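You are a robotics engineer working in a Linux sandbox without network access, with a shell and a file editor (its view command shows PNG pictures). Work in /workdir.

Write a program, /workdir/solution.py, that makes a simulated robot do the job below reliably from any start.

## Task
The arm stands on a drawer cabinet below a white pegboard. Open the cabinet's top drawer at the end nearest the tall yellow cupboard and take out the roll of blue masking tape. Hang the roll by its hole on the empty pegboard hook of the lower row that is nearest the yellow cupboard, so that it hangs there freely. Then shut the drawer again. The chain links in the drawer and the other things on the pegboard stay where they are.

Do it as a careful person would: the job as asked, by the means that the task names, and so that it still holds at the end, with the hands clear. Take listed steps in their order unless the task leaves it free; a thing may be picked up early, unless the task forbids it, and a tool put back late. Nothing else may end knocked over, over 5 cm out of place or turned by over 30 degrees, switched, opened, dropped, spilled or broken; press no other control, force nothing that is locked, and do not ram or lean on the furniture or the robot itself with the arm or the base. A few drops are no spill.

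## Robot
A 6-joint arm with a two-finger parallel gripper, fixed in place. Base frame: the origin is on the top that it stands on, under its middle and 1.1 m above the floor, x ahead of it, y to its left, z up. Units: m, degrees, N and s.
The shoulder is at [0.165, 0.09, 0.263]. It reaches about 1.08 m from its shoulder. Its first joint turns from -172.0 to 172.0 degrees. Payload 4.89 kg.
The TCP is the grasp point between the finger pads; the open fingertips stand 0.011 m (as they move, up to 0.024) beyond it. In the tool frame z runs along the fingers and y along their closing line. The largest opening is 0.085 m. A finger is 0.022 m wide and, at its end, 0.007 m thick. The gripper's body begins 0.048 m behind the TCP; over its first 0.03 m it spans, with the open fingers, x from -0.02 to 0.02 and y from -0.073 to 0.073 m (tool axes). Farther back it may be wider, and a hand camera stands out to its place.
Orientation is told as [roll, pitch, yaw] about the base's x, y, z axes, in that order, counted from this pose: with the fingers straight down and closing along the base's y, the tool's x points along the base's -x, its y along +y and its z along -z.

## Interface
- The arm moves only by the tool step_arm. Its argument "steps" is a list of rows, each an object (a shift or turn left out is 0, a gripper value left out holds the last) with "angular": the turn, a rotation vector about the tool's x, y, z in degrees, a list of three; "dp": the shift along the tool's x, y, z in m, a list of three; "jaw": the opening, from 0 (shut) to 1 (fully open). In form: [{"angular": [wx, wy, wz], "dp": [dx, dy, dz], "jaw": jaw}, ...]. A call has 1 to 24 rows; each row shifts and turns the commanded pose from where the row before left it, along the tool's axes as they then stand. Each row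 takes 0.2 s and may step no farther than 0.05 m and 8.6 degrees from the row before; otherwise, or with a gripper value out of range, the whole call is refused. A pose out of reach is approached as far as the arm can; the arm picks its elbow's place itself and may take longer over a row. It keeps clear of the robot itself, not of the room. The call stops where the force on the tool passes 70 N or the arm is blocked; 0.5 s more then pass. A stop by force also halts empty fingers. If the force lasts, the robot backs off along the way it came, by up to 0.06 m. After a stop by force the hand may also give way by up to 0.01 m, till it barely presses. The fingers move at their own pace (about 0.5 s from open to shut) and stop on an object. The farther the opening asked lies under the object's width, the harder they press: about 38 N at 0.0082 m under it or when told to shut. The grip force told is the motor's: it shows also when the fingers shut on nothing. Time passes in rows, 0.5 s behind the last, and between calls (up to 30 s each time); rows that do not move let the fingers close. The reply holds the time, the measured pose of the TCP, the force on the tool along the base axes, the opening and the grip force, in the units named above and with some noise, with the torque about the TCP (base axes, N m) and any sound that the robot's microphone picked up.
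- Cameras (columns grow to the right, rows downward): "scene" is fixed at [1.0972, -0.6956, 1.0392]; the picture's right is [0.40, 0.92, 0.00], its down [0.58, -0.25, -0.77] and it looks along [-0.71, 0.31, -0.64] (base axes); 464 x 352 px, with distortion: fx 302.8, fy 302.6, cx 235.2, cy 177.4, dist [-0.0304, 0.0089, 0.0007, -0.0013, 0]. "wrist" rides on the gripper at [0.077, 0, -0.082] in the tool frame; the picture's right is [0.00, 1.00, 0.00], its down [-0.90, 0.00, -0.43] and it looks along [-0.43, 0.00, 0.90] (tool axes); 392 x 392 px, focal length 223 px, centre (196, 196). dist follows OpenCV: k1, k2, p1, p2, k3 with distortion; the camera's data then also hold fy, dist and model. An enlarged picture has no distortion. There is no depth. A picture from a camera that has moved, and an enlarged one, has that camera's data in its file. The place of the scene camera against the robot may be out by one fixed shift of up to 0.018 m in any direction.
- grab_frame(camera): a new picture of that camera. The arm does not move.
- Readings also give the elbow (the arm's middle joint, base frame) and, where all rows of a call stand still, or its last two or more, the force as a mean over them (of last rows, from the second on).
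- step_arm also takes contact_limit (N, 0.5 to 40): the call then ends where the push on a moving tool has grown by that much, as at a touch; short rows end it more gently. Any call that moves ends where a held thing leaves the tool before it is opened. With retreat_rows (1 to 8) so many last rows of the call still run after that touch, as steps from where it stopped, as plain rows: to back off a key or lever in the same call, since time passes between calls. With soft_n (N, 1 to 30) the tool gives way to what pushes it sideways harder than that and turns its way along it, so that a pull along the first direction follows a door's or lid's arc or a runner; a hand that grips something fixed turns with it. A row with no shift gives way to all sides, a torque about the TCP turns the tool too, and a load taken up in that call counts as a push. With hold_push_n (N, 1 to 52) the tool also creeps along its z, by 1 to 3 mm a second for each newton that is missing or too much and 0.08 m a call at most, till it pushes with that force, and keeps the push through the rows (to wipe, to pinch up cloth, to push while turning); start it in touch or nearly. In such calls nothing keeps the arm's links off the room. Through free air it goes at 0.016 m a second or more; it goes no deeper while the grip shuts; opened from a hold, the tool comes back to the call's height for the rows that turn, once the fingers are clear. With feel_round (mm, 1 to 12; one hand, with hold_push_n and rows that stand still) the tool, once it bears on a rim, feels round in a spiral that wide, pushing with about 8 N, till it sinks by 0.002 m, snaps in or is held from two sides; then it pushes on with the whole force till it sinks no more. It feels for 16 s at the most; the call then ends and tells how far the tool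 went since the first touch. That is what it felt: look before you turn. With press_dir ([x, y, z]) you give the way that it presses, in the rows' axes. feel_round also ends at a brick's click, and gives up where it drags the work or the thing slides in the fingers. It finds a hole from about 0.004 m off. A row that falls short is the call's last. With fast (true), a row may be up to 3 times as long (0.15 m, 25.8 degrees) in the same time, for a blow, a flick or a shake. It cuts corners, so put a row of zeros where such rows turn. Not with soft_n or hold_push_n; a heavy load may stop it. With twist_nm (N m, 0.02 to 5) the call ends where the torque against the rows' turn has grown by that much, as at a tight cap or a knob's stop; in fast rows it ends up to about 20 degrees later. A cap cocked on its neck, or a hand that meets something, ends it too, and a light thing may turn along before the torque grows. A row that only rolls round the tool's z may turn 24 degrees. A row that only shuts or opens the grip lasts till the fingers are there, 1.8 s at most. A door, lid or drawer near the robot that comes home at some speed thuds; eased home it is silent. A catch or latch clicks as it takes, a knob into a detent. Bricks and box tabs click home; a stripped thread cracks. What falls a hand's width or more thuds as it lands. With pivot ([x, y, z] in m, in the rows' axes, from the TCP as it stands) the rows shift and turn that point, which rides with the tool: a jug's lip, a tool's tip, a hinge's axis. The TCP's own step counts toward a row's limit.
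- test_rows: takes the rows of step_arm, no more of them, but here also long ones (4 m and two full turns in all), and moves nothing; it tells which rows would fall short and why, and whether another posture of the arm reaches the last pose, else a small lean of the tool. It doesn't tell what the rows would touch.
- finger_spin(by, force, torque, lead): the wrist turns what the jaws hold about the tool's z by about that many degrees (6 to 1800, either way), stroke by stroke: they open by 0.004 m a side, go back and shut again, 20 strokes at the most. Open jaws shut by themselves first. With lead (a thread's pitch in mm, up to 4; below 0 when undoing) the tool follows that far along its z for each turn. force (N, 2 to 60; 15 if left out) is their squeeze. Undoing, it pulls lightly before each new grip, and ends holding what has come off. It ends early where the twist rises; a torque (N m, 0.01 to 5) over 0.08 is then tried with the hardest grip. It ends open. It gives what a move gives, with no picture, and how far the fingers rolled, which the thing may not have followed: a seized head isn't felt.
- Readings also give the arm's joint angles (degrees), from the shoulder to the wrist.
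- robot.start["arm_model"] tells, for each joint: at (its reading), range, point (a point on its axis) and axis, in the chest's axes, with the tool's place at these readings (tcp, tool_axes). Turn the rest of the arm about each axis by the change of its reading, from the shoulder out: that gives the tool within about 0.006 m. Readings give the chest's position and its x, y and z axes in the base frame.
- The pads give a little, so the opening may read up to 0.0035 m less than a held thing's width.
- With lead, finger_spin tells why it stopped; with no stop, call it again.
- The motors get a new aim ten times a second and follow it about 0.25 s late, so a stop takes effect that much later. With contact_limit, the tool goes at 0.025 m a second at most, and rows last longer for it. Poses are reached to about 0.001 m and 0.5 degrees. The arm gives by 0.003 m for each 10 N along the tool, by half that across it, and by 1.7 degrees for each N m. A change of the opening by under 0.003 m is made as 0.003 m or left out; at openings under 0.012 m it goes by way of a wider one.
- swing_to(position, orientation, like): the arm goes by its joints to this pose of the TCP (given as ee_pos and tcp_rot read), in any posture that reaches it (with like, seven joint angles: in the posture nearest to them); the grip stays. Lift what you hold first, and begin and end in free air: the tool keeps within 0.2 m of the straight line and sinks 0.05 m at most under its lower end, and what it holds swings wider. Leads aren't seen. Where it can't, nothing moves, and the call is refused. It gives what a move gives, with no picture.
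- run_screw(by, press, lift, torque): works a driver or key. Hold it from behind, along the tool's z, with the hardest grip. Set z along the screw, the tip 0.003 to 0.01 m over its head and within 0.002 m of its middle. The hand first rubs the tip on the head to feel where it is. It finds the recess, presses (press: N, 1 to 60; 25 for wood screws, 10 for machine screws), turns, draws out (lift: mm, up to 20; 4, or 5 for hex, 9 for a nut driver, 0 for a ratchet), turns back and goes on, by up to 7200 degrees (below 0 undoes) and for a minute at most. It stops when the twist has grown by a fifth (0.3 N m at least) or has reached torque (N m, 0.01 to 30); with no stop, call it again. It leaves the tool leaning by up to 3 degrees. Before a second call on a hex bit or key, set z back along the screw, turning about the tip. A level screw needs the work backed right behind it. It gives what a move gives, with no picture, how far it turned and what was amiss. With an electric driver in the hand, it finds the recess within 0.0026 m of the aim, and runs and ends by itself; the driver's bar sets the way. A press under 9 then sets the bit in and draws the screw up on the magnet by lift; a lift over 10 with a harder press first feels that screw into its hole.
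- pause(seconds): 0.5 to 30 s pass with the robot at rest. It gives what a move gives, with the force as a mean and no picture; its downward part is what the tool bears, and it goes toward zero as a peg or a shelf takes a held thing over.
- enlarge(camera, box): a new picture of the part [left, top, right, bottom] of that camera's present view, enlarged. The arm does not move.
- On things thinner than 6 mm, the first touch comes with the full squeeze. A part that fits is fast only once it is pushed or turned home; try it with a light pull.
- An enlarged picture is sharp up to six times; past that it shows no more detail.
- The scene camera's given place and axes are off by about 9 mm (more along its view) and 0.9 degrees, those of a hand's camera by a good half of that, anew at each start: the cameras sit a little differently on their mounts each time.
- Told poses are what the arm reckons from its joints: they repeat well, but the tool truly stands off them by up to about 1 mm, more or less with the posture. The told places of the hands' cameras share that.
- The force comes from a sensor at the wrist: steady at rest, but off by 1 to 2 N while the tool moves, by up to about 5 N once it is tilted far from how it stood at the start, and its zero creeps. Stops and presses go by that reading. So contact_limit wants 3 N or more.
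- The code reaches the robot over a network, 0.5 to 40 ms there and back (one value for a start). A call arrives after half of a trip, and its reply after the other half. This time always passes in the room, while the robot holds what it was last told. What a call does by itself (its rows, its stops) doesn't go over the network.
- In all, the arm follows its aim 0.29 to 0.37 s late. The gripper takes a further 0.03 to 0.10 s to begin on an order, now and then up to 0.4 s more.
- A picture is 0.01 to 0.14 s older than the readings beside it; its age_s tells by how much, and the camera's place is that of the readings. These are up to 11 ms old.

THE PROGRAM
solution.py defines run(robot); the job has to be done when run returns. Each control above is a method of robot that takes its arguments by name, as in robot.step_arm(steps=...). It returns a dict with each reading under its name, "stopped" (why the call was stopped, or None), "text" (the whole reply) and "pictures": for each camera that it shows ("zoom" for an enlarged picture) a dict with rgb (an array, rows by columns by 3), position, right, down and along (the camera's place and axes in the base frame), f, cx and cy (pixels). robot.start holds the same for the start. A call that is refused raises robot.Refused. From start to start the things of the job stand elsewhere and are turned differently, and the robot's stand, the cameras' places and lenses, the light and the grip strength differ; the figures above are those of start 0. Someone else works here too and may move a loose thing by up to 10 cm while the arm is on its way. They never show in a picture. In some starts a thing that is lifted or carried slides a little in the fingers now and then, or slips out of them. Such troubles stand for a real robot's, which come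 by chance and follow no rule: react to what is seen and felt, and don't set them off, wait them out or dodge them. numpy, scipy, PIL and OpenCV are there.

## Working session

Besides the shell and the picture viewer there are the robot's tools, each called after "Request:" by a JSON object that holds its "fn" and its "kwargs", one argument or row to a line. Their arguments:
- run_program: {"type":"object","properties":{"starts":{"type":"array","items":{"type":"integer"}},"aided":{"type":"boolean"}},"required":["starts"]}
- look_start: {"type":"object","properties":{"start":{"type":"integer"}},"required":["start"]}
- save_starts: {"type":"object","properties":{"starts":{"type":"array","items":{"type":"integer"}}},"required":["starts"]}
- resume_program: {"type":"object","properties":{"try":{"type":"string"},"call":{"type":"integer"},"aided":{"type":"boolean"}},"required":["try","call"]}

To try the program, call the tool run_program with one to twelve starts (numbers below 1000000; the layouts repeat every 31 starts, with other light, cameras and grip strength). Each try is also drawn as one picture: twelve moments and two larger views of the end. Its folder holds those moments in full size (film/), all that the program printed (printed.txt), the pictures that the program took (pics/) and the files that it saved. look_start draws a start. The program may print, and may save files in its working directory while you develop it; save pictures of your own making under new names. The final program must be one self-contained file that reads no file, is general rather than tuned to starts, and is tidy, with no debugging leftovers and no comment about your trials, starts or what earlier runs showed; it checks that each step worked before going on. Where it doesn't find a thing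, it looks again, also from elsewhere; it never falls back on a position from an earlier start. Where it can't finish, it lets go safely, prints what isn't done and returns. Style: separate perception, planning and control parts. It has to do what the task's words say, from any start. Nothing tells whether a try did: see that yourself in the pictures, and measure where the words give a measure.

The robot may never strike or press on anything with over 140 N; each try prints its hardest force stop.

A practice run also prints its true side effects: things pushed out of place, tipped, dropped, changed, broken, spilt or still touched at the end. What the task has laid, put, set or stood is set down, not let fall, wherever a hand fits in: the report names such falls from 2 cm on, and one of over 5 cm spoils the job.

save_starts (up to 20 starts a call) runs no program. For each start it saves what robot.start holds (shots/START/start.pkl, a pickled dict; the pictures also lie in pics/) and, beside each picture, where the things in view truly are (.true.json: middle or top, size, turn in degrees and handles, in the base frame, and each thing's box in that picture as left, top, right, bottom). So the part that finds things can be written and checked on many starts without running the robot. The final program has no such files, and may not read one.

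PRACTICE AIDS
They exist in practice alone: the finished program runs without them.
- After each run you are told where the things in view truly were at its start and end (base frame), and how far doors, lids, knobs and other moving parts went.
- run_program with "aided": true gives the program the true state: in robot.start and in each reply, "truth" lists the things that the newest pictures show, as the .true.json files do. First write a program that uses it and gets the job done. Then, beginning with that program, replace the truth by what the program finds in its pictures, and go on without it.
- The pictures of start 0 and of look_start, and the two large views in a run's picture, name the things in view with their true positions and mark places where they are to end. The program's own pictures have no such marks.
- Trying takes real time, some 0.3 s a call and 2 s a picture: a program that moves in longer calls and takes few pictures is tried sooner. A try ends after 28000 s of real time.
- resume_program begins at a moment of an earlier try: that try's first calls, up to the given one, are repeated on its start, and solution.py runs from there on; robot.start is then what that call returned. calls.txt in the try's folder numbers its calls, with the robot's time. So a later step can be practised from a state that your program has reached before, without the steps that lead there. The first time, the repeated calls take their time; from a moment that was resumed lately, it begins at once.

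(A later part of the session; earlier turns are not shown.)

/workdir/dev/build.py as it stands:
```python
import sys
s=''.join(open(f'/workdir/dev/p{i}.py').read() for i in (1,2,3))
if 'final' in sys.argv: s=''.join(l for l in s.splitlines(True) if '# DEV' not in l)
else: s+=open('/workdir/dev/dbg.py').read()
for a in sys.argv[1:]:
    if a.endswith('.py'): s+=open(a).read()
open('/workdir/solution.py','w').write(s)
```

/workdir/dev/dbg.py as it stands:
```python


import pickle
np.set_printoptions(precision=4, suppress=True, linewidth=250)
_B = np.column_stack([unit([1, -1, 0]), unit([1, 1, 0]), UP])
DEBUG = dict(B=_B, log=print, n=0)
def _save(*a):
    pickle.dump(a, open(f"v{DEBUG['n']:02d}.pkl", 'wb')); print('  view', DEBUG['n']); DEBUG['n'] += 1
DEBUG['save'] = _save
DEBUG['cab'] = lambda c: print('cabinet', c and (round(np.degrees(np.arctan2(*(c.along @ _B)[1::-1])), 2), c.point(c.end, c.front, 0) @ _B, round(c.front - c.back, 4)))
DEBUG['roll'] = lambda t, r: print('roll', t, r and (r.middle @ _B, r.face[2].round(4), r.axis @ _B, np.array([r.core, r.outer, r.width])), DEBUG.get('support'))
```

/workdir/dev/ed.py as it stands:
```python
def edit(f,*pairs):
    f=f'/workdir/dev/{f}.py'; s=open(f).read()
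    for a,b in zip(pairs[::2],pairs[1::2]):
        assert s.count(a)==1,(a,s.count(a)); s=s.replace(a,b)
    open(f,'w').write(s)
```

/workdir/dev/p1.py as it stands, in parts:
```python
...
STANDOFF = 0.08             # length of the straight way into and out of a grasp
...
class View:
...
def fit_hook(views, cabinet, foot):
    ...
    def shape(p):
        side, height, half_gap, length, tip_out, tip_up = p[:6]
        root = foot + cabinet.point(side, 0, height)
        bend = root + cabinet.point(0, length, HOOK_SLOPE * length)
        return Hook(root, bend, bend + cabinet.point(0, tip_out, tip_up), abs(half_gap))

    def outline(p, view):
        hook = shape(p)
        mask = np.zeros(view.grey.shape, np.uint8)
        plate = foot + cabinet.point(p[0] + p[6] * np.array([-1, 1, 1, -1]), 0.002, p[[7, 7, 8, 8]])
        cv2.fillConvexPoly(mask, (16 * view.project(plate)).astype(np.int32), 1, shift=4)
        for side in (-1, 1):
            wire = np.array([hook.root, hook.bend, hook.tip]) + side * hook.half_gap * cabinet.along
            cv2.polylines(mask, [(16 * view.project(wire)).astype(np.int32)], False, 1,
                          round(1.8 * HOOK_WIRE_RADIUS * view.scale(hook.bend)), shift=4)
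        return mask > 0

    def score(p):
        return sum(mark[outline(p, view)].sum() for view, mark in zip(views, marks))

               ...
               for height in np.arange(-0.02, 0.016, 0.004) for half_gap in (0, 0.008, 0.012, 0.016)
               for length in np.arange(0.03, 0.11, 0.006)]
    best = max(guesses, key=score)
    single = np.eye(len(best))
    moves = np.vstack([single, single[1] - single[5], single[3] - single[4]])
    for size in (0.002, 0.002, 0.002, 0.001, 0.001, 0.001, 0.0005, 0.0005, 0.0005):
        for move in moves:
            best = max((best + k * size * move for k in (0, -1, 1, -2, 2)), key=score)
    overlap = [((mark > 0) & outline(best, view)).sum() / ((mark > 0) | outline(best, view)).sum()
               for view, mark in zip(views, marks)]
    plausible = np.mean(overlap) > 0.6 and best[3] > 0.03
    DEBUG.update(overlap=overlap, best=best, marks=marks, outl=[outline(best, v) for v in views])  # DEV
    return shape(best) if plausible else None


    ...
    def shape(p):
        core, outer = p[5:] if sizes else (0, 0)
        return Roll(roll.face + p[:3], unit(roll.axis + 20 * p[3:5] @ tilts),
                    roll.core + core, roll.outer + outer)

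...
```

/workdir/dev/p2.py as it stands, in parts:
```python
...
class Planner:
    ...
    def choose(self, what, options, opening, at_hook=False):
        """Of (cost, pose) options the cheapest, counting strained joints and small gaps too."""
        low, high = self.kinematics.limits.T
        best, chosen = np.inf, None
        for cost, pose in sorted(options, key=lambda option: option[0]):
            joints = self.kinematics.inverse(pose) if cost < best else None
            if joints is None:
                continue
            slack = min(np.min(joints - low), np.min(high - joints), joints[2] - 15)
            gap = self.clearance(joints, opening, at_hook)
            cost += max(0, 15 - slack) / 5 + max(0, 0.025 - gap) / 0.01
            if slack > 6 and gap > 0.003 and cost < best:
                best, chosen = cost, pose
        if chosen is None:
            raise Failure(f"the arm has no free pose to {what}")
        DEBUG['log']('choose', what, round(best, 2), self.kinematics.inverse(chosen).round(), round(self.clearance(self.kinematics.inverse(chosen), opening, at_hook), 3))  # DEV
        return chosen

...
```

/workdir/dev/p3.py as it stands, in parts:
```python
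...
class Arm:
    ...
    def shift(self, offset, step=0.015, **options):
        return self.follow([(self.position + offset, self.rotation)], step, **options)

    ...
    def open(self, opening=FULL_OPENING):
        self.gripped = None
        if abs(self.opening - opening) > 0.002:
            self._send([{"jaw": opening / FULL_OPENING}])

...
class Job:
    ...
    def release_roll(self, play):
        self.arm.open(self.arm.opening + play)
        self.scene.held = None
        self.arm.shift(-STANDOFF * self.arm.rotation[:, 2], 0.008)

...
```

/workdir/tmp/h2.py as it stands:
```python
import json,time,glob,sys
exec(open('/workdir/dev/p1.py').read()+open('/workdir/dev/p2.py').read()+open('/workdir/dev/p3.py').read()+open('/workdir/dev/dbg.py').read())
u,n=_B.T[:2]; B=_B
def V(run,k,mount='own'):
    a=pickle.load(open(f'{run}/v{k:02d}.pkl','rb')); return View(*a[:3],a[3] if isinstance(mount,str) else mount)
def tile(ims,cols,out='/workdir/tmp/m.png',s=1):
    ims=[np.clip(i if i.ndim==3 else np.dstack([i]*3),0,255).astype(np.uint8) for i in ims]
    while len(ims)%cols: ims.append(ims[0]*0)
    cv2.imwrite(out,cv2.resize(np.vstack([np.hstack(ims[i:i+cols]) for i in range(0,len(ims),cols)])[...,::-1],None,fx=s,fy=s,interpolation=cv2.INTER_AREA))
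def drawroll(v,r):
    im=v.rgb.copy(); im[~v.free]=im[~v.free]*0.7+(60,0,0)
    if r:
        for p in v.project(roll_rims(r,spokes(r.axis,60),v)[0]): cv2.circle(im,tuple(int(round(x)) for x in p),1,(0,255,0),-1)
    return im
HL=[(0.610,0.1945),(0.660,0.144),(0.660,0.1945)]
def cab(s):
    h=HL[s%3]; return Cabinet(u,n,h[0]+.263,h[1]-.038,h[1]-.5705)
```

View /workdir/tmp/m.png

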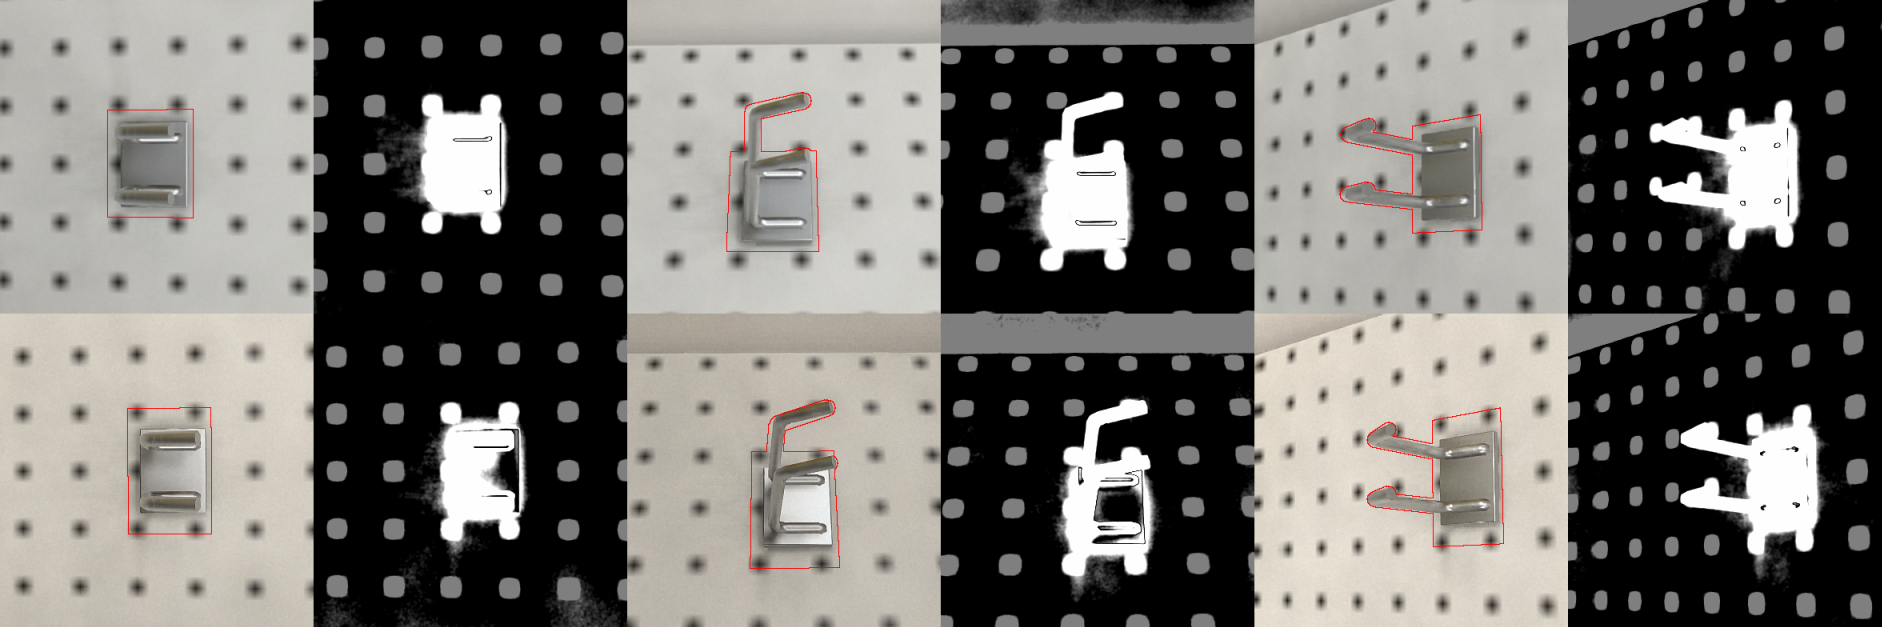

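```bash
cd /workdir && python3 - <<'E'
exec(open('dev/ed.py').read())
edit('p1','''    def outline(p, view):
        hook = shape(p)
        mask = np.zeros(view.grey.shape, np.uint8)
''','''    def outline(p, view):
        """1 where the view shows the plate and 2 where it shows a prong."""
        hook = shape(p)
        mask = np.zeros(view.grey.shape, np.uint8)
''','.astype(np.int32)], False, 1,','.astype(np.int32)], False, 2,','''shift=4)
        return mask > 0
''','''shift=4)
        return mask
''','mark[outline(p, view)].sum()','mark[outline(p, view) > 0].sum()',
'''    overlap = [((mark > 0) & outline(best, view)).sum() / ((mark > 0) | outline(best, view)).sum()
               for view, mark in zip(views, marks)]
    plausible = np.mean(overlap) > 0.6 and best[3] > 0.03
    DEBUG.update(overlap=overlap,''','''    drawn, marked = np.array([outline(best, view) for view in views]), np.array(marks) > 0
    plausible = marked[drawn == 2].mean() > 0.7 and (drawn[marked] > 0).mean() > 0.6 and best[3] > 0.03
    DEBUG.update(overlap=[marked[drawn == 2].mean(), (drawn[marked] > 0).mean()],''')
edit('p2','cost += max(0, 15 - slack) / 5','cost += max(0, 16 - slack) / 3','slack > 6 and','slack > 8 and')
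edit('p3','self.arm.shift(-STANDOFF * self.arm.rotation[:, 2], 0.008)','self.arm.shift(-0.06 * self.arm.rotation[:, 2], 0.008)')
E
python3 - <<'E'
s=open('/workdir/dev/dbg.py').read()
s=s.replace("DEBUG = dict(B=_B, log=print, n=0)","""def _log(*a):
    with open('log.txt', 'a') as f: print(*a, file=f)
DEBUG = dict(B=_B, log=_log, n=0)""").replace("print('  view'","_log('  view'").replace("print('cabinet'","_log('cabinet'").replace("print('roll'","_log('roll'")
open('/workdir/dev/dbg.py','w').write(s)
E
echo "DEBUG['log']=print" >> tmp/h2.py; python3 dev/build.py
```

```text
(no output)
```

Request:
{"fn": "run_program", "kwargs": {
  "starts": [9,4,5,6,7,8,10,11,12,13,14,38]
}}

```text
start 9: the program ran to its end; ended at 160 s after 91 calls; force stops 0; side effects: none; picture: runs/009_start9/film.png
truly, at the start (base frame, m): sixth left heavy drawer middle [0.436, -0.426, -0.099], slid to 0.0 (shut 0.0, open 0.35); bottom left tool board hook top [0.266, -0.75, 0.622], turned 135.0 degrees
truly, at the end (base frame, m): sixth left heavy drawer middle [0.436, -0.426, -0.099], slid to -0.0 (shut 0.0, open 0.35); masking tape middle [0.264, -0.752, 0.586], turned -34.0 degrees; bottom left tool board hook top [0.266, -0.75, 0.622], turned 135.0 degrees
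truly, parts that move: sixth left heavy drawer slides from 0 (shut) to 350 (open) mm: 0 at the start, 0 to 323.5 on the way, -0 at the end; fifth left heavy drawer slides from 0 (shut) to 350 (open) mm: 0 at the start, 0 to 0 on the way, 0 at the end; fourth left heavy drawer slides from 0 (shut) to 350 (open) mm: 0 at the start, 0 to 0 on the way, 0 at the end
The roll hangs on the hook and the drawer is shut.

start 4: the program ran to its end; ended at 165 s after 92 calls; force stops 0; side effects: none; picture: runs/009_start4/film.png
truly, at the start (base frame, m): sixth left heavy drawer middle [0.436, -0.497, -0.099], slid to 0.0 (shut 0.0, open 0.35); bottom left tool board hook top [0.266, -0.821, 0.622], turned 135.0 degrees
truly, at the end (base frame, m): sixth left heavy drawer middle [0.436, -0.497, -0.099], slid to -0.0 (shut 0.0, open 0.35); masking tape middle [0.261, -0.825, 0.585], turned -35.0 degrees; bottom left tool board hook top [0.266, -0.821, 0.622], turned 135.0 degrees
truly, parts that move: sixth left heavy drawer slides from 0 (shut) to 350 (open) mm: 0 at the start, 0 to 322.2 on the way, -0 at the end; fifth left heavy drawer slides from 0 (shut) to 350 (open) mm: 0 at the start, 0 to 0 on the way, 0 at the end; fourth left heavy drawer slides from 0 (shut) to 350 (open) mm: 0 at the start, 0 to 0 on the way, 0 at the end
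The roll hangs on the hook and the drawer is shut.

start 5: the program ran to its end; ended at 168 s after 92 calls; force stops 0; side effects: none; picture: runs/009_start5/film.png
truly, at the start (base frame, m): sixth left heavy drawer middle [0.472, -0.462, -0.099], slid to 0.0 (shut 0.0, open 0.35); bottom left tool board hook top [0.301, -0.785, 0.622], turned 135.0 degrees
truly, at the end (base frame, m): sixth left heavy drawer middle [0.472, -0.462, -0.099], slid to -0.0 (shut 0.0, open 0.35); masking tape middle [0.299, -0.789, 0.587], turned -39.0 degrees; bottom left tool board hook top [0.301, -0.785, 0.622], turned 135.0 degrees
truly, parts that move: sixth left heavy drawer slides from 0 (shut) to 350 (open) mm: 0 at the start, 0 to 323.5 on the way, -0 at the end; fifth left heavy drawer slides from 0 (shut) to 350 (open) mm: 0 at the start, 0 to 0 on the way, 0 at the end; fourth left heavy drawer slides from 0 (shut) to 350 (open) mm: 0 at the start, 0 to 0 on the way, 0 at the end
The roll hangs on the hook and the drawer is shut.

start 6: the program ran to its end; ended at 170 s after 92 calls; force stops 0; side effects: none; picture: runs/009_start6/film.png
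truly, at the start (base frame, m): sixth left heavy drawer middle [0.436, -0.426, -0.099], slid to 0.0 (shut 0.0, open 0.35); bottom left tool board hook top [0.266, -0.75, 0.622], turned 135.0 degrees
truly, at the end (base frame, m): sixth left heavy drawer middle [0.436, -0.426, -0.099], slid to -0.0 (shut 0.0, open 0.35); masking tape middle [0.263, -0.754, 0.586], turned -38.0 degrees; bottom left tool board hook top [0.266, -0.75, 0.622], turned 135.0 degrees
truly, parts that move: sixth left heavy drawer slides from 0 (shut) to 350 (open) mm: 0 at the start, 0 to 323.9 on the way, -0 at the end; fifth left heavy drawer slides from 0 (shut) to 350 (open) mm: 0 at the start, 0 to 0 on the way, 0 at the end; fourth left heavy drawer slides from 0 (shut) to 350 (open) mm: 0 at the start, 0 to 0 on the way, 0 at the end
The roll hangs on the hook and the drawer is shut.

start 7: the program ran to its end; ended at 168 s after 92 calls; force stops 0; side effects: none; picture: runs/009_start7/film.png
truly, at the start (base frame, m): sixth left heavy drawer middle [0.437, -0.497, -0.099], slid to 0.0 (shut 0.0, open 0.35); bottom left tool board hook top [0.266, -0.821, 0.622], turned 135.0 degrees
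truly, at the end (base frame, m): sixth left heavy drawer middle [0.437, -0.497, -0.099], slid to 0.0 (shut 0.0, open 0.35); masking tape middle [0.265, -0.823, 0.586], turned -37.0 degrees; bottom left tool board hook top [0.266, -0.821, 0.622], turned 135.0 degrees
truly, parts that move: sixth left heavy drawer slides from 0 (shut) to 350 (open) mm: 0 at the start, 0 to 322.1 on the way, 0 at the end; fifth left heavy drawer slides from 0 (shut) to 350 (open) mm: 0 at the start, 0 to 0 on the way, 0 at the end; fourth left heavy drawer slides from 0 (shut) to 350 (open) mm: 0 at the start, 0 to 0 on the way, 0 at the end
The roll hangs on the hook and the drawer is shut.

start 8: the program ran to its end; ended at 169 s after 92 calls; force stops 0; side effects: none; picture: runs/009_start8/film.png
truly, at the start (base frame, m): sixth left heavy drawer middle [0.472, -0.461, -0.099], slid to 0.0 (shut 0.0, open 0.35); bottom left tool board hook top [0.301, -0.785, 0.622], turned 135.0 degrees; duct tape middle [0.122, -0.605, 0.585], turned -56.0 degrees
truly, at the end (base frame, m): sixth left heavy drawer middle [0.472, -0.461, -0.099], slid to 0.0 (shut 0.0, open 0.35); masking tape middle [0.298, -0.789, 0.586], turned -39.0 degrees; bottom left tool board hook top [0.301, -0.785, 0.622], turned 135.0 degrees
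truly, parts that move: sixth left heavy drawer slides from 0 (shut) to 350 (open) mm: 0 at the start, 0 to 322.3 on the way, 0 at the end; fifth left heavy drawer slides from 0 (shut) to 350 (open) mm: 0 at the start, 0 to 0 on the way, 0 at the end; fourth left heavy drawer slides from 0 (shut) to 350 (open) mm: 0 at the start, 0 to 0 on the way, 0 at the end
The roll hangs on the hook and the drawer is shut.

start 10: the program ran to its end; ended at 162 s after 93 calls; force stops 0; side effects: none; picture: runs/009_start10/film.png
truly, at the start (base frame, m): sixth left heavy drawer middle [0.437, -0.497, -0.099], slid to 0.0 (shut 0.0, open 0.35); bottom left tool board hook top [0.266, -0.821, 0.622], turned 135.0 degrees; duct tape middle [0.087, -0.641, 0.585], turned -56.0 degrees; pipe wrench middle [-0.135, -0.431, 0.665], turned 64.0 degrees; adjustable spanner middle [0.126, -0.708, 0.727], turned 50.0 degrees
truly, at the end (base frame, m): sixth left heavy drawer middle [0.437, -0.497, -0.099], slid to -0.0 (shut 0.0, open 0.35); masking tape middle [0.262, -0.825, 0.585], turned -35.0 degrees; bottom left tool board hook top [0.266, -0.821, 0.622], turned 135.0 degrees
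truly, parts that move: sixth left heavy drawer slides from 0 (shut) to 350 (open) mm: 0 at the start, 0 to 323.6 on the way, -0 at the end; fifth left heavy drawer slides from 0 (shut) to 350 (open) mm: 0 at the start, 0 to 0 on the way, 0 at the end; fourth left heavy drawer slides from 0 (shut) to 350 (open) mm: 0 at the start, 0 to 0 on the way, 0 at the end
The roll hangs on the hook and the drawer is shut.

start 11: the program ran to its end; ended at 162 s after 93 calls; force stops 0; side effects: none; picture: runs/009_start11/film.png
truly, at the start (base frame, m): sixth left heavy drawer middle [0.472, -0.462, -0.099], slid to 0.0 (shut 0.0, open 0.35); bottom left tool board hook top [0.301, -0.785, 0.622], turned 135.0 degrees; duct tape middle [0.122, -0.605, 0.585], turned -56.0 degrees; adjustable spanner middle [0.161, -0.672, 0.727], turned 50.0 degrees; pipe wrench middle [-0.1, -0.396, 0.665], turned 64.0 degrees
truly, at the end (base frame, m): sixth left heavy drawer middle [0.472, -0.462, -0.099], slid to -0.0 (shut 0.0, open 0.35); masking tape middle [0.3, -0.788, 0.586], turned -39.0 degrees; bottom left tool board hook top [0.301, -0.785, 0.622], turned 135.0 degrees
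truly, parts that move: sixth left heavy drawer slides from 0 (shut) to 350 (open) mm: 0 at the start, 0 to 322.9 on the way, -0 at the end; fifth left heavy drawer slides from 0 (shut) to 350 (open) mm: 0 at the start, 0 to 0 on the way, 0 at the end; fourth left heavy drawer slides from 0 (shut) to 350 (open) mm: 0 at the start, 0 to 0 on the way, 0 at the end
The roll hangs on the hook and the drawer is shut.

start 12: the program ran to its end; ended at 171 s after 92 calls; force stops 0; side effects: none; picture: runs/009_start12/film.png
truly, at the start (base frame, m): sixth left heavy drawer middle [0.437, -0.426, -0.099], slid to 0.0 (shut 0.0, open 0.35); bottom left tool board hook top [0.266, -0.75, 0.622], turned 135.0 degrees
truly, at the end (base frame, m): sixth left heavy drawer middle [0.437, -0.426, -0.099], slid to -0.0 (shut 0.0, open 0.35); masking tape middle [0.263, -0.754, 0.587], turned -39.0 degrees; bottom left tool board hook top [0.266, -0.75, 0.622], turned 135.0 degrees
truly, parts that move: sixth left heavy drawer slides from 0 (shut) to 350 (open) mm: 0 at the start, 0 to 321.7 on the way, -0 at the end; fifth left heavy drawer slides from 0 (shut) to 350 (open) mm: 0 at the start, 0 to 0 on the way, 0 at the end; fourth left heavy drawer slides from 0 (shut) to 350 (open) mm: 0 at the start, 0 to 0 on the way, 0 at the end
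The roll hangs on the hook and the drawer is shut.

start 13: the program ran to its end; ended at 168 s after 92 calls; force stops 0; side effects: none; picture: runs/009_start13/film.png
truly, at the start (base frame, m): sixth left heavy drawer middle [0.437, -0.497, -0.099], slid to 0.0 (shut 0.0, open 0.35); bottom left tool board hook top [0.266, -0.821, 0.622], turned 135.0 degrees
truly, at the end (base frame, m): sixth left heavy drawer middle [0.437, -0.497, -0.099], slid to -0.0 (shut 0.0, open 0.35); masking tape middle [0.264, -0.822, 0.586], turned -35.0 degrees; bottom left tool board hook top [0.266, -0.821, 0.622], turned 135.0 degrees
truly, parts that move: sixth left heavy drawer slides from 0 (shut) to 350 (open) mm: 0 at the start, 0 to 323.1 on the way, -0 at the end; fifth left heavy drawer slides from 0 (shut) to 350 (open) mm: 0 at the start, 0 to 0 on the way, 0 at the end; fourth left heavy drawer slides from 0 (shut) to 350 (open) mm: 0 at the start, 0 to 0 on the way, 0 at the end
The roll hangs on the hook and the drawer is shut.

start 14: the program ran to its end; ended at 165 s after 92 calls; force stops 0; side effects: none; picture: runs/009_start14/film.png
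truly, at the start (base frame, m): sixth left heavy drawer middle [0.472, -0.461, -0.099], slid to 0.0 (shut 0.0, open 0.35); bottom left tool board hook top [0.301, -0.785, 0.622], turned 135.0 degrees
truly, at the end (base frame, m): sixth left heavy drawer middle [0.472, -0.461, -0.099], slid to 0.0 (shut 0.0, open 0.35); masking tape middle [0.301, -0.786, 0.586], turned -35.0 degrees; bottom left tool board hook top [0.301, -0.785, 0.622], turned 135.0 degrees
truly, parts that move: sixth left heavy drawer slides from 0 (shut) to 350 (open) mm: 0 at the start, 0 to 322.6 on the way, 0 at the end; fifth left heavy drawer slides from 0 (shut) to 350 (open) mm: 0 at the start, 0 to 0 on the way, 0 at the end; fourth left heavy drawer slides from 0 (shut) to 350 (open) mm: 0 at the start, 0 to 0 on the way, 0 at the end
The roll hangs on the hook and the drawer is shut.

start 38: the program ran to its end; ended at 189 s after 107 calls; force stops 0; side effects: none; picture: runs/009_start38/film.png
truly, at the start (base frame, m): sixth left heavy drawer middle [0.436, -0.497, -0.099], slid to 0.0 (shut 0.0, open 0.35); bottom left tool board hook top [0.266, -0.821, 0.622], turned 135.0 degrees
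truly, at the end (base frame, m): sixth left heavy drawer middle [0.436, -0.497, -0.099], slid to -0.0 (shut 0.0, open 0.35); masking tape middle [0.265, -0.823, 0.586], turned -40.0 degrees; bottom left tool board hook top [0.266, -0.821, 0.622], turned 135.0 degrees
truly, parts that move: sixth left heavy drawer slides from 0 (shut) to 350 (open) mm: 0 at the start, 0 to 323.7 on the way, -0 at the end; fifth left heavy drawer slides from 0 (shut) to 350 (open) mm: 0 at the start, 0 to 0 on the way, 0 at the end; fourth left heavy drawer slides from 0 (shut) to 350 (open) mm: 0 at the start, 0 to 0 on the way, 0 at the end
Trying again: the fingers lost their hold
The roll hangs on the hook and the drawer is shut.
```

```bash
cd /workdir; cat > tmp/sm.py <<'E'
import sys,glob,re
for d in sorted(glob.glob(f'runs/{sys.argv[1]}_*'),key=lambda d:int(d.split('start')[1])):
    L=open(d+'/log.txt').read().split('\n')
    print('==',d)
    for l in L:
        if re.search(sys.argv[2],l): print('  ',re.sub(r'array|np.float\d\d|[()]','',l)[:210])
E
python3 tmp/sm.py 009 '^hook|^handle|roll both|^depth|^borne|short|sound|hanging' | sed 's/  */ /g'; grep -A45 "roll overview" runs/009_start38/log.txt | cut -c1-200 | head -50
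```

```text
== runs/009_start4
 hook [[ 0.7684, -0.4273, 0.6175], [ 0.7684, -0.3783, 0.62 ], [ 0.7684, -0.3693, 0.6365]] [-0.0005 -0.004 0.0115 0.049 0.009 0.0165 0.0265 -0.0135 0.021 ] [0.9146 0.914 ]
 handle [ 0.6585 0.1436 -0.0596] 0.20100000000000018 1.0882499
 roll both [ 0.6598, 0.2717, -0.1208], -0.1083, [-0.0005, 0.0048, 1. ], [0.0417, 0.0561, 0.025 ] [[90, 90], [90, 90], [78, 78], [78, 78]]
 depth 0.024990884495305486
 borne True [-0.0013 0.0014 -0.0383] 0.00023280423535976258
 roll hanging [ 0.7682, -0.4001, 0.5847], 0.5852, [-0.0014, 0.9994, 0.0357], [0.0417, 0.0561, 0.025 ] [[87, 87], [90, 90]]
== runs/009_start5
 hook [[ 0.7691, -0.3746, 0.617 ], [ 0.769 , -0.3271, 0.6194], [ 0.769 , -0.3196, 0.6369]] [ 0.0035 -0.0045 0.011 0.0475 0.0075 0.0175 0.0255 -0.013 0.0215] [0.9256 0.8857]
 handle [ 0.6585 0.1956 -0.0588] 0.20100000000000018 1.2502282
 roll both [ 0.6603, 0.3238, -0.1215], -0.109, [-0.0023, 0.0026, 1. ], [0.0415, 0.0561, 0.025 ] [[90, 90], [90, 90], [79, 79], [79, 79]]
 depth 0.02399972063638302
 borne True [-0.0018 0.0023 -0.0383] 0.0021731658639753126
 roll hanging [ 0.7693, -0.348 , 0.5862], 0.5865, [-0.0563, 0.9982, 0.0227], [0.0415, 0.0561, 0.025 ] [[86, 87], [90, 90]]
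== runs/009_start6
 hook [[ 0.7184, -0.3759, 0.6175], [ 0.7182, -0.3279, 0.6199], [ 0.7182, -0.3189, 0.6369]] [-0.001 -0.004 0.011 0.048 0.009 0.017 0.026 -0.0135 0.021 ] [0.9447 0.8897]
 handle [ 0.6087 0.1964 -0.0576] 0.20400000000000018 0.8943257
 roll both [ 0.6105, 0.3241, -0.1207], -0.1082, [0.0001, 0.0085, 1. ], [0.0421, 0.056 , 0.025 ] [[90, 90], [90, 90], [79, 77], [79, 80]]
 depth 0.024750030447414847
 borne True [-0.001 0.0019 -0.0392] 0.0018721995218164977
 roll hanging [ 0.7189, -0.35 , 0.586 ], 0.5863, [-0.0444, 0.9988, 0.0215], [0.0421, 0.056 , 0.025 ] [[86, 86], [90, 90]]
== runs/009_start7
 hook [[ 0.7682, -0.4253, 0.619 ], [ 0.7681, -0.3768, 0.6214], [ 0.7681, -0.3683, 0.6369]] [ 0.001 -0.0025 0.011 0.0485 0.0085 0.0155 0.026 -0.0125 0.022 ] [0.9183 0.9018]
 handle [ 0.6594 0.1442 -0.06 ] 0.20100000000000018 1.0477946
 roll both [ 0.6601, 0.2717, -0.121 ], -0.1085, [0.0031, 0.0092, 1. ], [0.0412, 0.0555, 0.025 ] [[90, 90], [90, 90], [78, 78], [78, 78]]
 depth 0.0245934304884392
 borne True [-0.0012 0.0003 -0.0372] -0.0013640258151035312
 roll hanging [ 0.7699, -0.3967, 0.5854], 0.5859, [-0.0067, 0.9993, 0.0381], [0.0412, 0.0555, 0.025 ] [[86, 88], [90, 90]]
== runs/009_start8
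 hook [[ 0.7697, -0.3762, 0.617 ], [ 0.7696, -0.3292, 0.6194], [ 0.7695, -0.3202, 0.6374]] [-0.002 -0.003 0.011 0.047 0.009 0.018 0.026 -0.011 0.0235] [0.9185 0.9088]
 handle [ 0.6597 0.1951 -0.0584] 0.19800000000000018 1.1669651
 roll both [ 0.6603, 0.3218, -0.1207], -0.1082, [0.0005, 0.0056, 1. ], [0.0415, 0.056 , 0.025 ] [[90, 90], [90, 90], [77, 77], [77, 77]]
 depth 0.02464442804674126
 borne True [-0.0019 0.0016 -0.0397] 0.002168316195276465
 roll hanging [ 0.7696, -0.349 , 0.5862], 0.5865, [-0.0451, 0.9988, 0.0194], [0.0415, 0.056 , 0.025 ] [[86, 87], [90, 90]]
== runs/009_start9
 hook [[ 0.7188, -0.3751, 0.619 ], [ 0.7189, -0.3271, 0.6214], [ 0.719 , -0.3191, 0.6379]] [-0.002 -0.0025 0.011 0.048 0.008 0.0165 0.0265 -0.012 0.0225] [0.8856 0.9148]
 handle [ 0.6102 0.1956 -0.058 ] 0.20100000000000018 1.0631114
 roll both [ 0.6111, 0.3243, -0.1198], -0.1073, [-0.0054, 0.0043, 1. ], [0.0414, 0.0558, 0.025 ] [[90, 88], [90, 90], [78, 79], [78, 79]]
 depth 0.02498887848730698
 borne True [-0.0018 -0.0003 -0.0379] -2.7338650895991634e-05
 roll hanging [ 0.7185, -0.3459, 0.5862], 0.5867, [-0.0094, 0.9993, 0.0359], [0.0414, 0.0558, 0.025 ] [[86, 87], [90, 90]]
== runs/009_start10
 hook [[ 0.7682, -0.4263, 0.617 ], [ 0.7677, -0.3793, 0.6194], [ 0.7676, -0.3708, 0.6364]] [-0.0015 -0.006 0.0115 0.047 0.0085 0.017 0.025 -0.0155 0.0205] [0.9386 0.8867]
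 handle [ 0.6605 0.1434 -0.06 ] 0.20100000000000018 1.0496374
 roll both [ 0.6598, 0.2723, -0.1215], -0.109, [0.0034, 0.0095, 0.9999], [0.0418, 0.0563, 0.025 ] [[90, 90], [90, 90], [77, 78], [77, 78]]
 depth 0.024075235044249778
 borne True [-0.0002 0.0015 -0.0389] 0.0033229561293417476
 roll hanging [ 0.7679, -0.401 , 0.5854], 0.5859, [-0.0003, 0.9993, 0.0382], [0.0418, 0.0563, 0.025 ] [[87, 87], [90, 90]]
== runs/009_start11
 hook [[ 0.7688, -0.3756, 0.617 ], [ 0.7688, -0.3241, 0.6196], [ 0.7688, -0.3211, 0.6371]] [-0.0005 -0.0075 0.011 0.0515 0.003 0.0175 0.0235 -0.016 0.0185] [0.9259 0.8674]
 handle [ 0.6587 0.1953 -0.0584] 0.19800000000000018 1.0617546
 roll both [ 0.6601, 0.3229, -0.1208], -0.1083, [0.0018, 0.0062, 1. ], [0.0415, 0.0556, 0.025 ] [[90, 90], [90, 90], [78, 78], [78, 78]]
 depth 0.024429809884738786
 borne True [-0.0024 0.0023 -0.0402] 0.0019194979019679925
 roll hanging [ 0.7696, -0.3461, 0.5862], 0.5866, [-0.0408, 0.9988, 0.0273], [0.0415, 0.0556, 0.025 ] [[86, 86], [90, 90]]
== runs/009_start12
 hook [[ 0.7186, -0.3761, 0.6185], [ 0.7184, -0.3281, 0.6209], [ 0.7184, -0.3181, 0.6369]] [ 0. -0.003 0.011 0.048 0.01 0.016 0.0265 -0.012 0.0225] [0.9274 0.9119]
 handle [ 0.6105 0.1943 -0.0596] 0.20100000000000018 1.0947045
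 roll both [ 0.6104, 0.3217, -0.1208], -0.1083, [0.001 , 0.0065, 1. ], [0.0415, 0.0559, 0.025 ] [[90, 90], [90, 90], [77, 77], [77, 77]]
 depth 0.024532395309893214
 borne True [-0.0009 0.002 -0.0383] 0.0013465602043293279
 roll hanging [ 0.7193, -0.3488, 0.5868], 0.587, [-0.0444, 0.9988, 0.0181], [0.0415, 0.0559, 0.025 ] [[87, 87], [90, 90]]
== runs/009_start13
 hook [[ 0.7685, -0.4247, 0.6175], [ 0.7681, -0.3777, 0.6199], [ 0.7681, -0.3682, 0.6364]] [-0.002 -0.004 0.011 0.047 0.0095 0.0165 0.0265 -0.0135 0.021 ] [0.9398 0.908 ]
 handle [ 0.6589 0.1462 -0.0584] 0.19800000000000018 1.0058836
 roll both [ 0.6595, 0.2736, -0.1205], -0.108, [0.0033, 0.0079, 1. ], [0.0417, 0.0558, 0.025 ] [[90, 90], [90, 90], [78, 79], [78, 79]]
 depth 0.025062749366688446
 borne True [-0.0003 0.0025 -0.0379] 0.0021083912338616395
 roll hanging [ 0.7684, -0.3967, 0.5851], 0.5856, [-0.0068, 0.9992, 0.0389], [0.0417, 0.0558, 0.025 ] [[86, 86], [90, 90]]
== runs/009_start14
 hook [[ 0.7686, -0.3749, 0.6185], [ 0.7686, -0.3279, 0.6209], [ 0.7685, -0.3194, 0.6374]] [-0.0025 -0.0015 0.011 0.047 0.0085 0.0165 0.026 -0.0095 0.0245] [0.9192 0.9098]
 handle [ 0.6585 0.1951 -0.0584] 0.19800000000000018 1.1675727
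 roll both [ 0.6599, 0.3218, -0.1207], -0.1082, [0.0015, 0.0084, 1. ], [0.0411, 0.0554, 0.025 ] [[90, 90], [90, 90], [76, 78], [76, 78]]
 depth 0.024171093497081655
 borne True [-0.0009 0.0016 -0.038 ] 0.0011894488678912962
 roll hanging [ 0.7686, -0.3444, 0.5864], 0.5869, [-0.0056, 0.9991, 0.0425], [0.0411, 0.0554, 0.025 ] [[87, 87], [90, 90]]
== runs/009_start38
 hook [[ 0.7689, -0.4252, 0.6175], [ 0.7688, -0.3772, 0.6199], [ 0.7688, -0.3687, 0.6364]] [ 0.001 -0.0025 0.011 0.048 0.0085 0.0165 0.026 -0.011 0.0225] [0.9277 0.883 ]
 handle [ 0.6593 0.1444 -0.0584] 0.20100000000000018 1.216667
 roll both [ 0.6603, 0.2737, -0.1229], -0.1104, [-0.0012, 0.0058, 1. ], [0.0415, 0.0561, 0.025 ] [[90, 90], [90, 90], [78, 75], [78, 79]]
 depth 0.02240861256613836
 roll both [ 0.6606, 0.2721, -0.1227], -0.1102, [-0.0013, 0.0073, 1. ], [0.0414, 0.056 , 0.025 ] [[90, 90], [90, 90], [77, 78], [77, 78]]
 depth 0.022542515300108007
 borne True [ 0.0008 0.0026 -0.0375] 0.00039193124087599784
 roll hanging [ 0.7699, -0.3968, 0.5855], 0.586, [0.0042, 0.9994, 0.0338], [0.0414, 0.056 , 0.025 ] [[87, 88], [90, 90]]
roll overview (array([ 0.6603,  0.2739, -0.1214]), np.float64(-0.1089), array([-0.0035,  0.0163,  0.9999]), array([0.0415, 0.056 , 0.025 ])) [([90, 90], [90, 90])]
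  call 81.6 1 {} [0.6587 0.4003 0.2088] F [ 0.3 -1.   0.4] w 0.0408 0.1 None []
choose grasp the roll -0.02 [-40.  58.  96. 154.  91.   5.] 0.046
  call 85.3 14 {} [ 0.6604  0.2285 -0.0281] F [0.8 0.3 0.9] w 0.0408 0.1 None []
  call 86.2 1 {} [ 0.6604  0.2285 -0.0282] F [ 0.6 -0.1  0.9] w 0.0408 0.1 None []
  view 13
roll near (array([ 0.6603,  0.2738, -0.123 ]), np.float64(-0.1105), array([0.0009, 0.0026, 1.    ]), array([0.0415, 0.056 , 0.025 ])) [([78, 78], [78, 78])]
roll both (array([ 0.6603,  0.2737, -0.1229]), np.float64(-0.1104), array([-0.0012,  0.0058,  1.    ]), array([0.0415, 0.0561, 0.025 ])) [([90, 90], [90, 90]), ([78, 75], [78, 79])]
  call 87.2 1 {} [ 0.6599  0.2273 -0.0634] F [ 0.6 -0.1  1. ] w 0.0405 0.1 None []
  call 88.0 1 {} [ 0.6598  0.2273 -0.0626] F [0.3 0.  0.8] w 0.0408 0.0 None []
  call 92.3 18 {'contact_limit': 4} [ 0.6603  0.2267 -0.1104] F [ 0.1 -0.1  1.6] w 0.0408 0.0 stopped in row 18: the force on the tool changed by as much as was asked; the commanded pose now lies on t
depth 0.02240861256613836
  call 93.2 1 {} [ 0.6602  0.2266 -0.1067] F [ 0.7 -0.3  0.8] w 0.0408 0.1 None []
  view 14
roll between (array([ 0.6601,  0.2741, -0.123 ]), np.float64(-0.1105), array([-0.0023,  0.0046,  1.    ]), array([0.0415, 0.0561, 0.025 ])) [([64, 48], [64, 51])]
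  call 94.8 3 {} [ 0.6602  0.2266 -0.1068] F [ 0.6 -0.4  0.6] w 0.0197 30.7 None []
  call 96.4 17 {} [ 0.6595  0.2266 -0.0433] F [0.6 0.3 0.6] w 0.0 20.7 stopped in row 6: the held thing left the tool; the commanded pose is now the measured one []
choose look from 0.0 [-16.  46.  61.  90. 119. -57.] 0.052
  call 100.0 14 {} [0.659  0.4006 0.2086] F [0.3 0.  0.7] w 0.0 20.9 None []
  call 100.9 1 {} [0.6588 0.3992 0.2085] F [ 0.9 -0.6  0.9] w 0.0 20.4 None []
  call 102.4 1 {} [0.6588 0.3992 0.2084] F [ 0.8 -0.5  0.8] w 0.0853 0.1 None []
  view 15
roll overview (array([ 0.6606,  0.2722, -0.1217]), np.float64(-0.1092), array([-0.0037,  0.0222,  0.9997]), array([0.0415, 0.0561, 0.025 ])) [([90, 90], [90, 90])]
  call 104.0 1 {} [0.6588 0.3992 0.2084] F [ 0.8 -0.8  0.8] w 0.0401 0.1 None []
choose grasp the roll -0.02 [-40.  58.  96. 154.  91.   5.] 0.044
  call 107.5 14 {} [ 0.6602  0.2276 -0.0282] F [ 0.4 -0.4  0.8] w 0.0401 0.1 None []
  call 108.4 1 {} [ 0.6608  0.2275 -0.0284] F [ 0.  -0.4  0.7] w 0.0401 0.1 None []
  view 16
roll near (array([ 0.6608,  0.2723, -0.1232]), np.float64(-0.1107), array([-0.003 ,  0.0029,  1.    ]), array([0.0415, 0.0561, 0.025 ])) [([77, 78], [77, 78])]
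roll both (array([ 0.6606,  0.2721, -0.1227]), np.float64(-0.1102), array([-0.0013,  0.0073,  1.    ]), array([0.0414, 0.056 , 0.025 ])) [([90, 90], [90, 90]), ([77, 78], [77, 78])]
  call 109.4 1 {} [ 0.6608  0.2256 -0.0621] F [0.3 0.1 0.8] w 0.0401 0.0 None []
  call 110.3 1 {} [ 0.6604  0.2254 -0.0634] F [0.5 0.2 0.9] w 0.0401 0.1 None []
  call 114.5 18 {'contact_limit': 4} [ 0.6604  0.2253 -0.1102] F [0.8 0.1 1.9] w 0.0405 0.4 stopped in row 18: the force on the tool changed by as much as was asked; the commanded pose now lies on the
depth 0.022542515300108007
  call 115.4 1 {} [ 0.6604  0.2252 -0.1072] F [ 0.4 -0.3  0.6] w 0.0401 0.1 None []
  view 17
roll between (array([ 0.6603,  0.2724, -0.1228]), np.float64(-0.1103), array([-0.002,  0.005,  1.   ]), array([0.0414, 0.056 , 0.025 ])) [([64, 49], [64, 51])]
  call 117.0 3 {} [ 0.6603  0.2251 -0.1071] F [ 0.6 -0.6  0.9] w 0.0197 31.4 None []
  call 121.0 17 {} [0.6587 0.2246 0.1008] F [ 0.6 -0.4 -0.5] w 0.0197 30.6 None []
  view 18
roll held (array([0.6591, 0.2707, 0.085 ]), np.float64(0.0975), array([0.0024, 0.0022, 1.    ]), array([0.0414, 0.056 , 0.025 ])) [([54, 40], [54, 44])]
   in hand [-0.0007  0.0461  0.003 ] [-0.0041 -0.003  -1.    ]
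choose hang the roll 1.03 [-69.  57.  35. 181. 156. 105.] 0.026
choose hang the roll 2.02 [-61.  46.  55. 191. 156. 105.] 0.022
  call 126.7 24 {} [ 0.8435 -0.1995  0.5121] F [ 1.  -1.7 -0.7] w 0.0184 30.9 None []
  call 128.4 5 {} [ 0.7791 -0.2596  0.5798] F [ 1.  -1.8 -0.6] w 0.0184 31.3 None []
  call 129.3 1 {} [ 0.7796 -0.2604  0.579 ] F [ 1.1 -2.3 -0.4] w 0.0184 30.3 None []
  view 19
roll held (array([ 0.7705, -0.2788,  0.6236]), np.float64(0.6237), array([-0.1317,  0.9913,  0.0092]), array([0.0414, 0.056 , 0.025 ])) [([53, 43], [53, 44])]
   in hand [-0.0004  0.0462  0.0042] [ 0.0113  0.0015 -0.9999]
```

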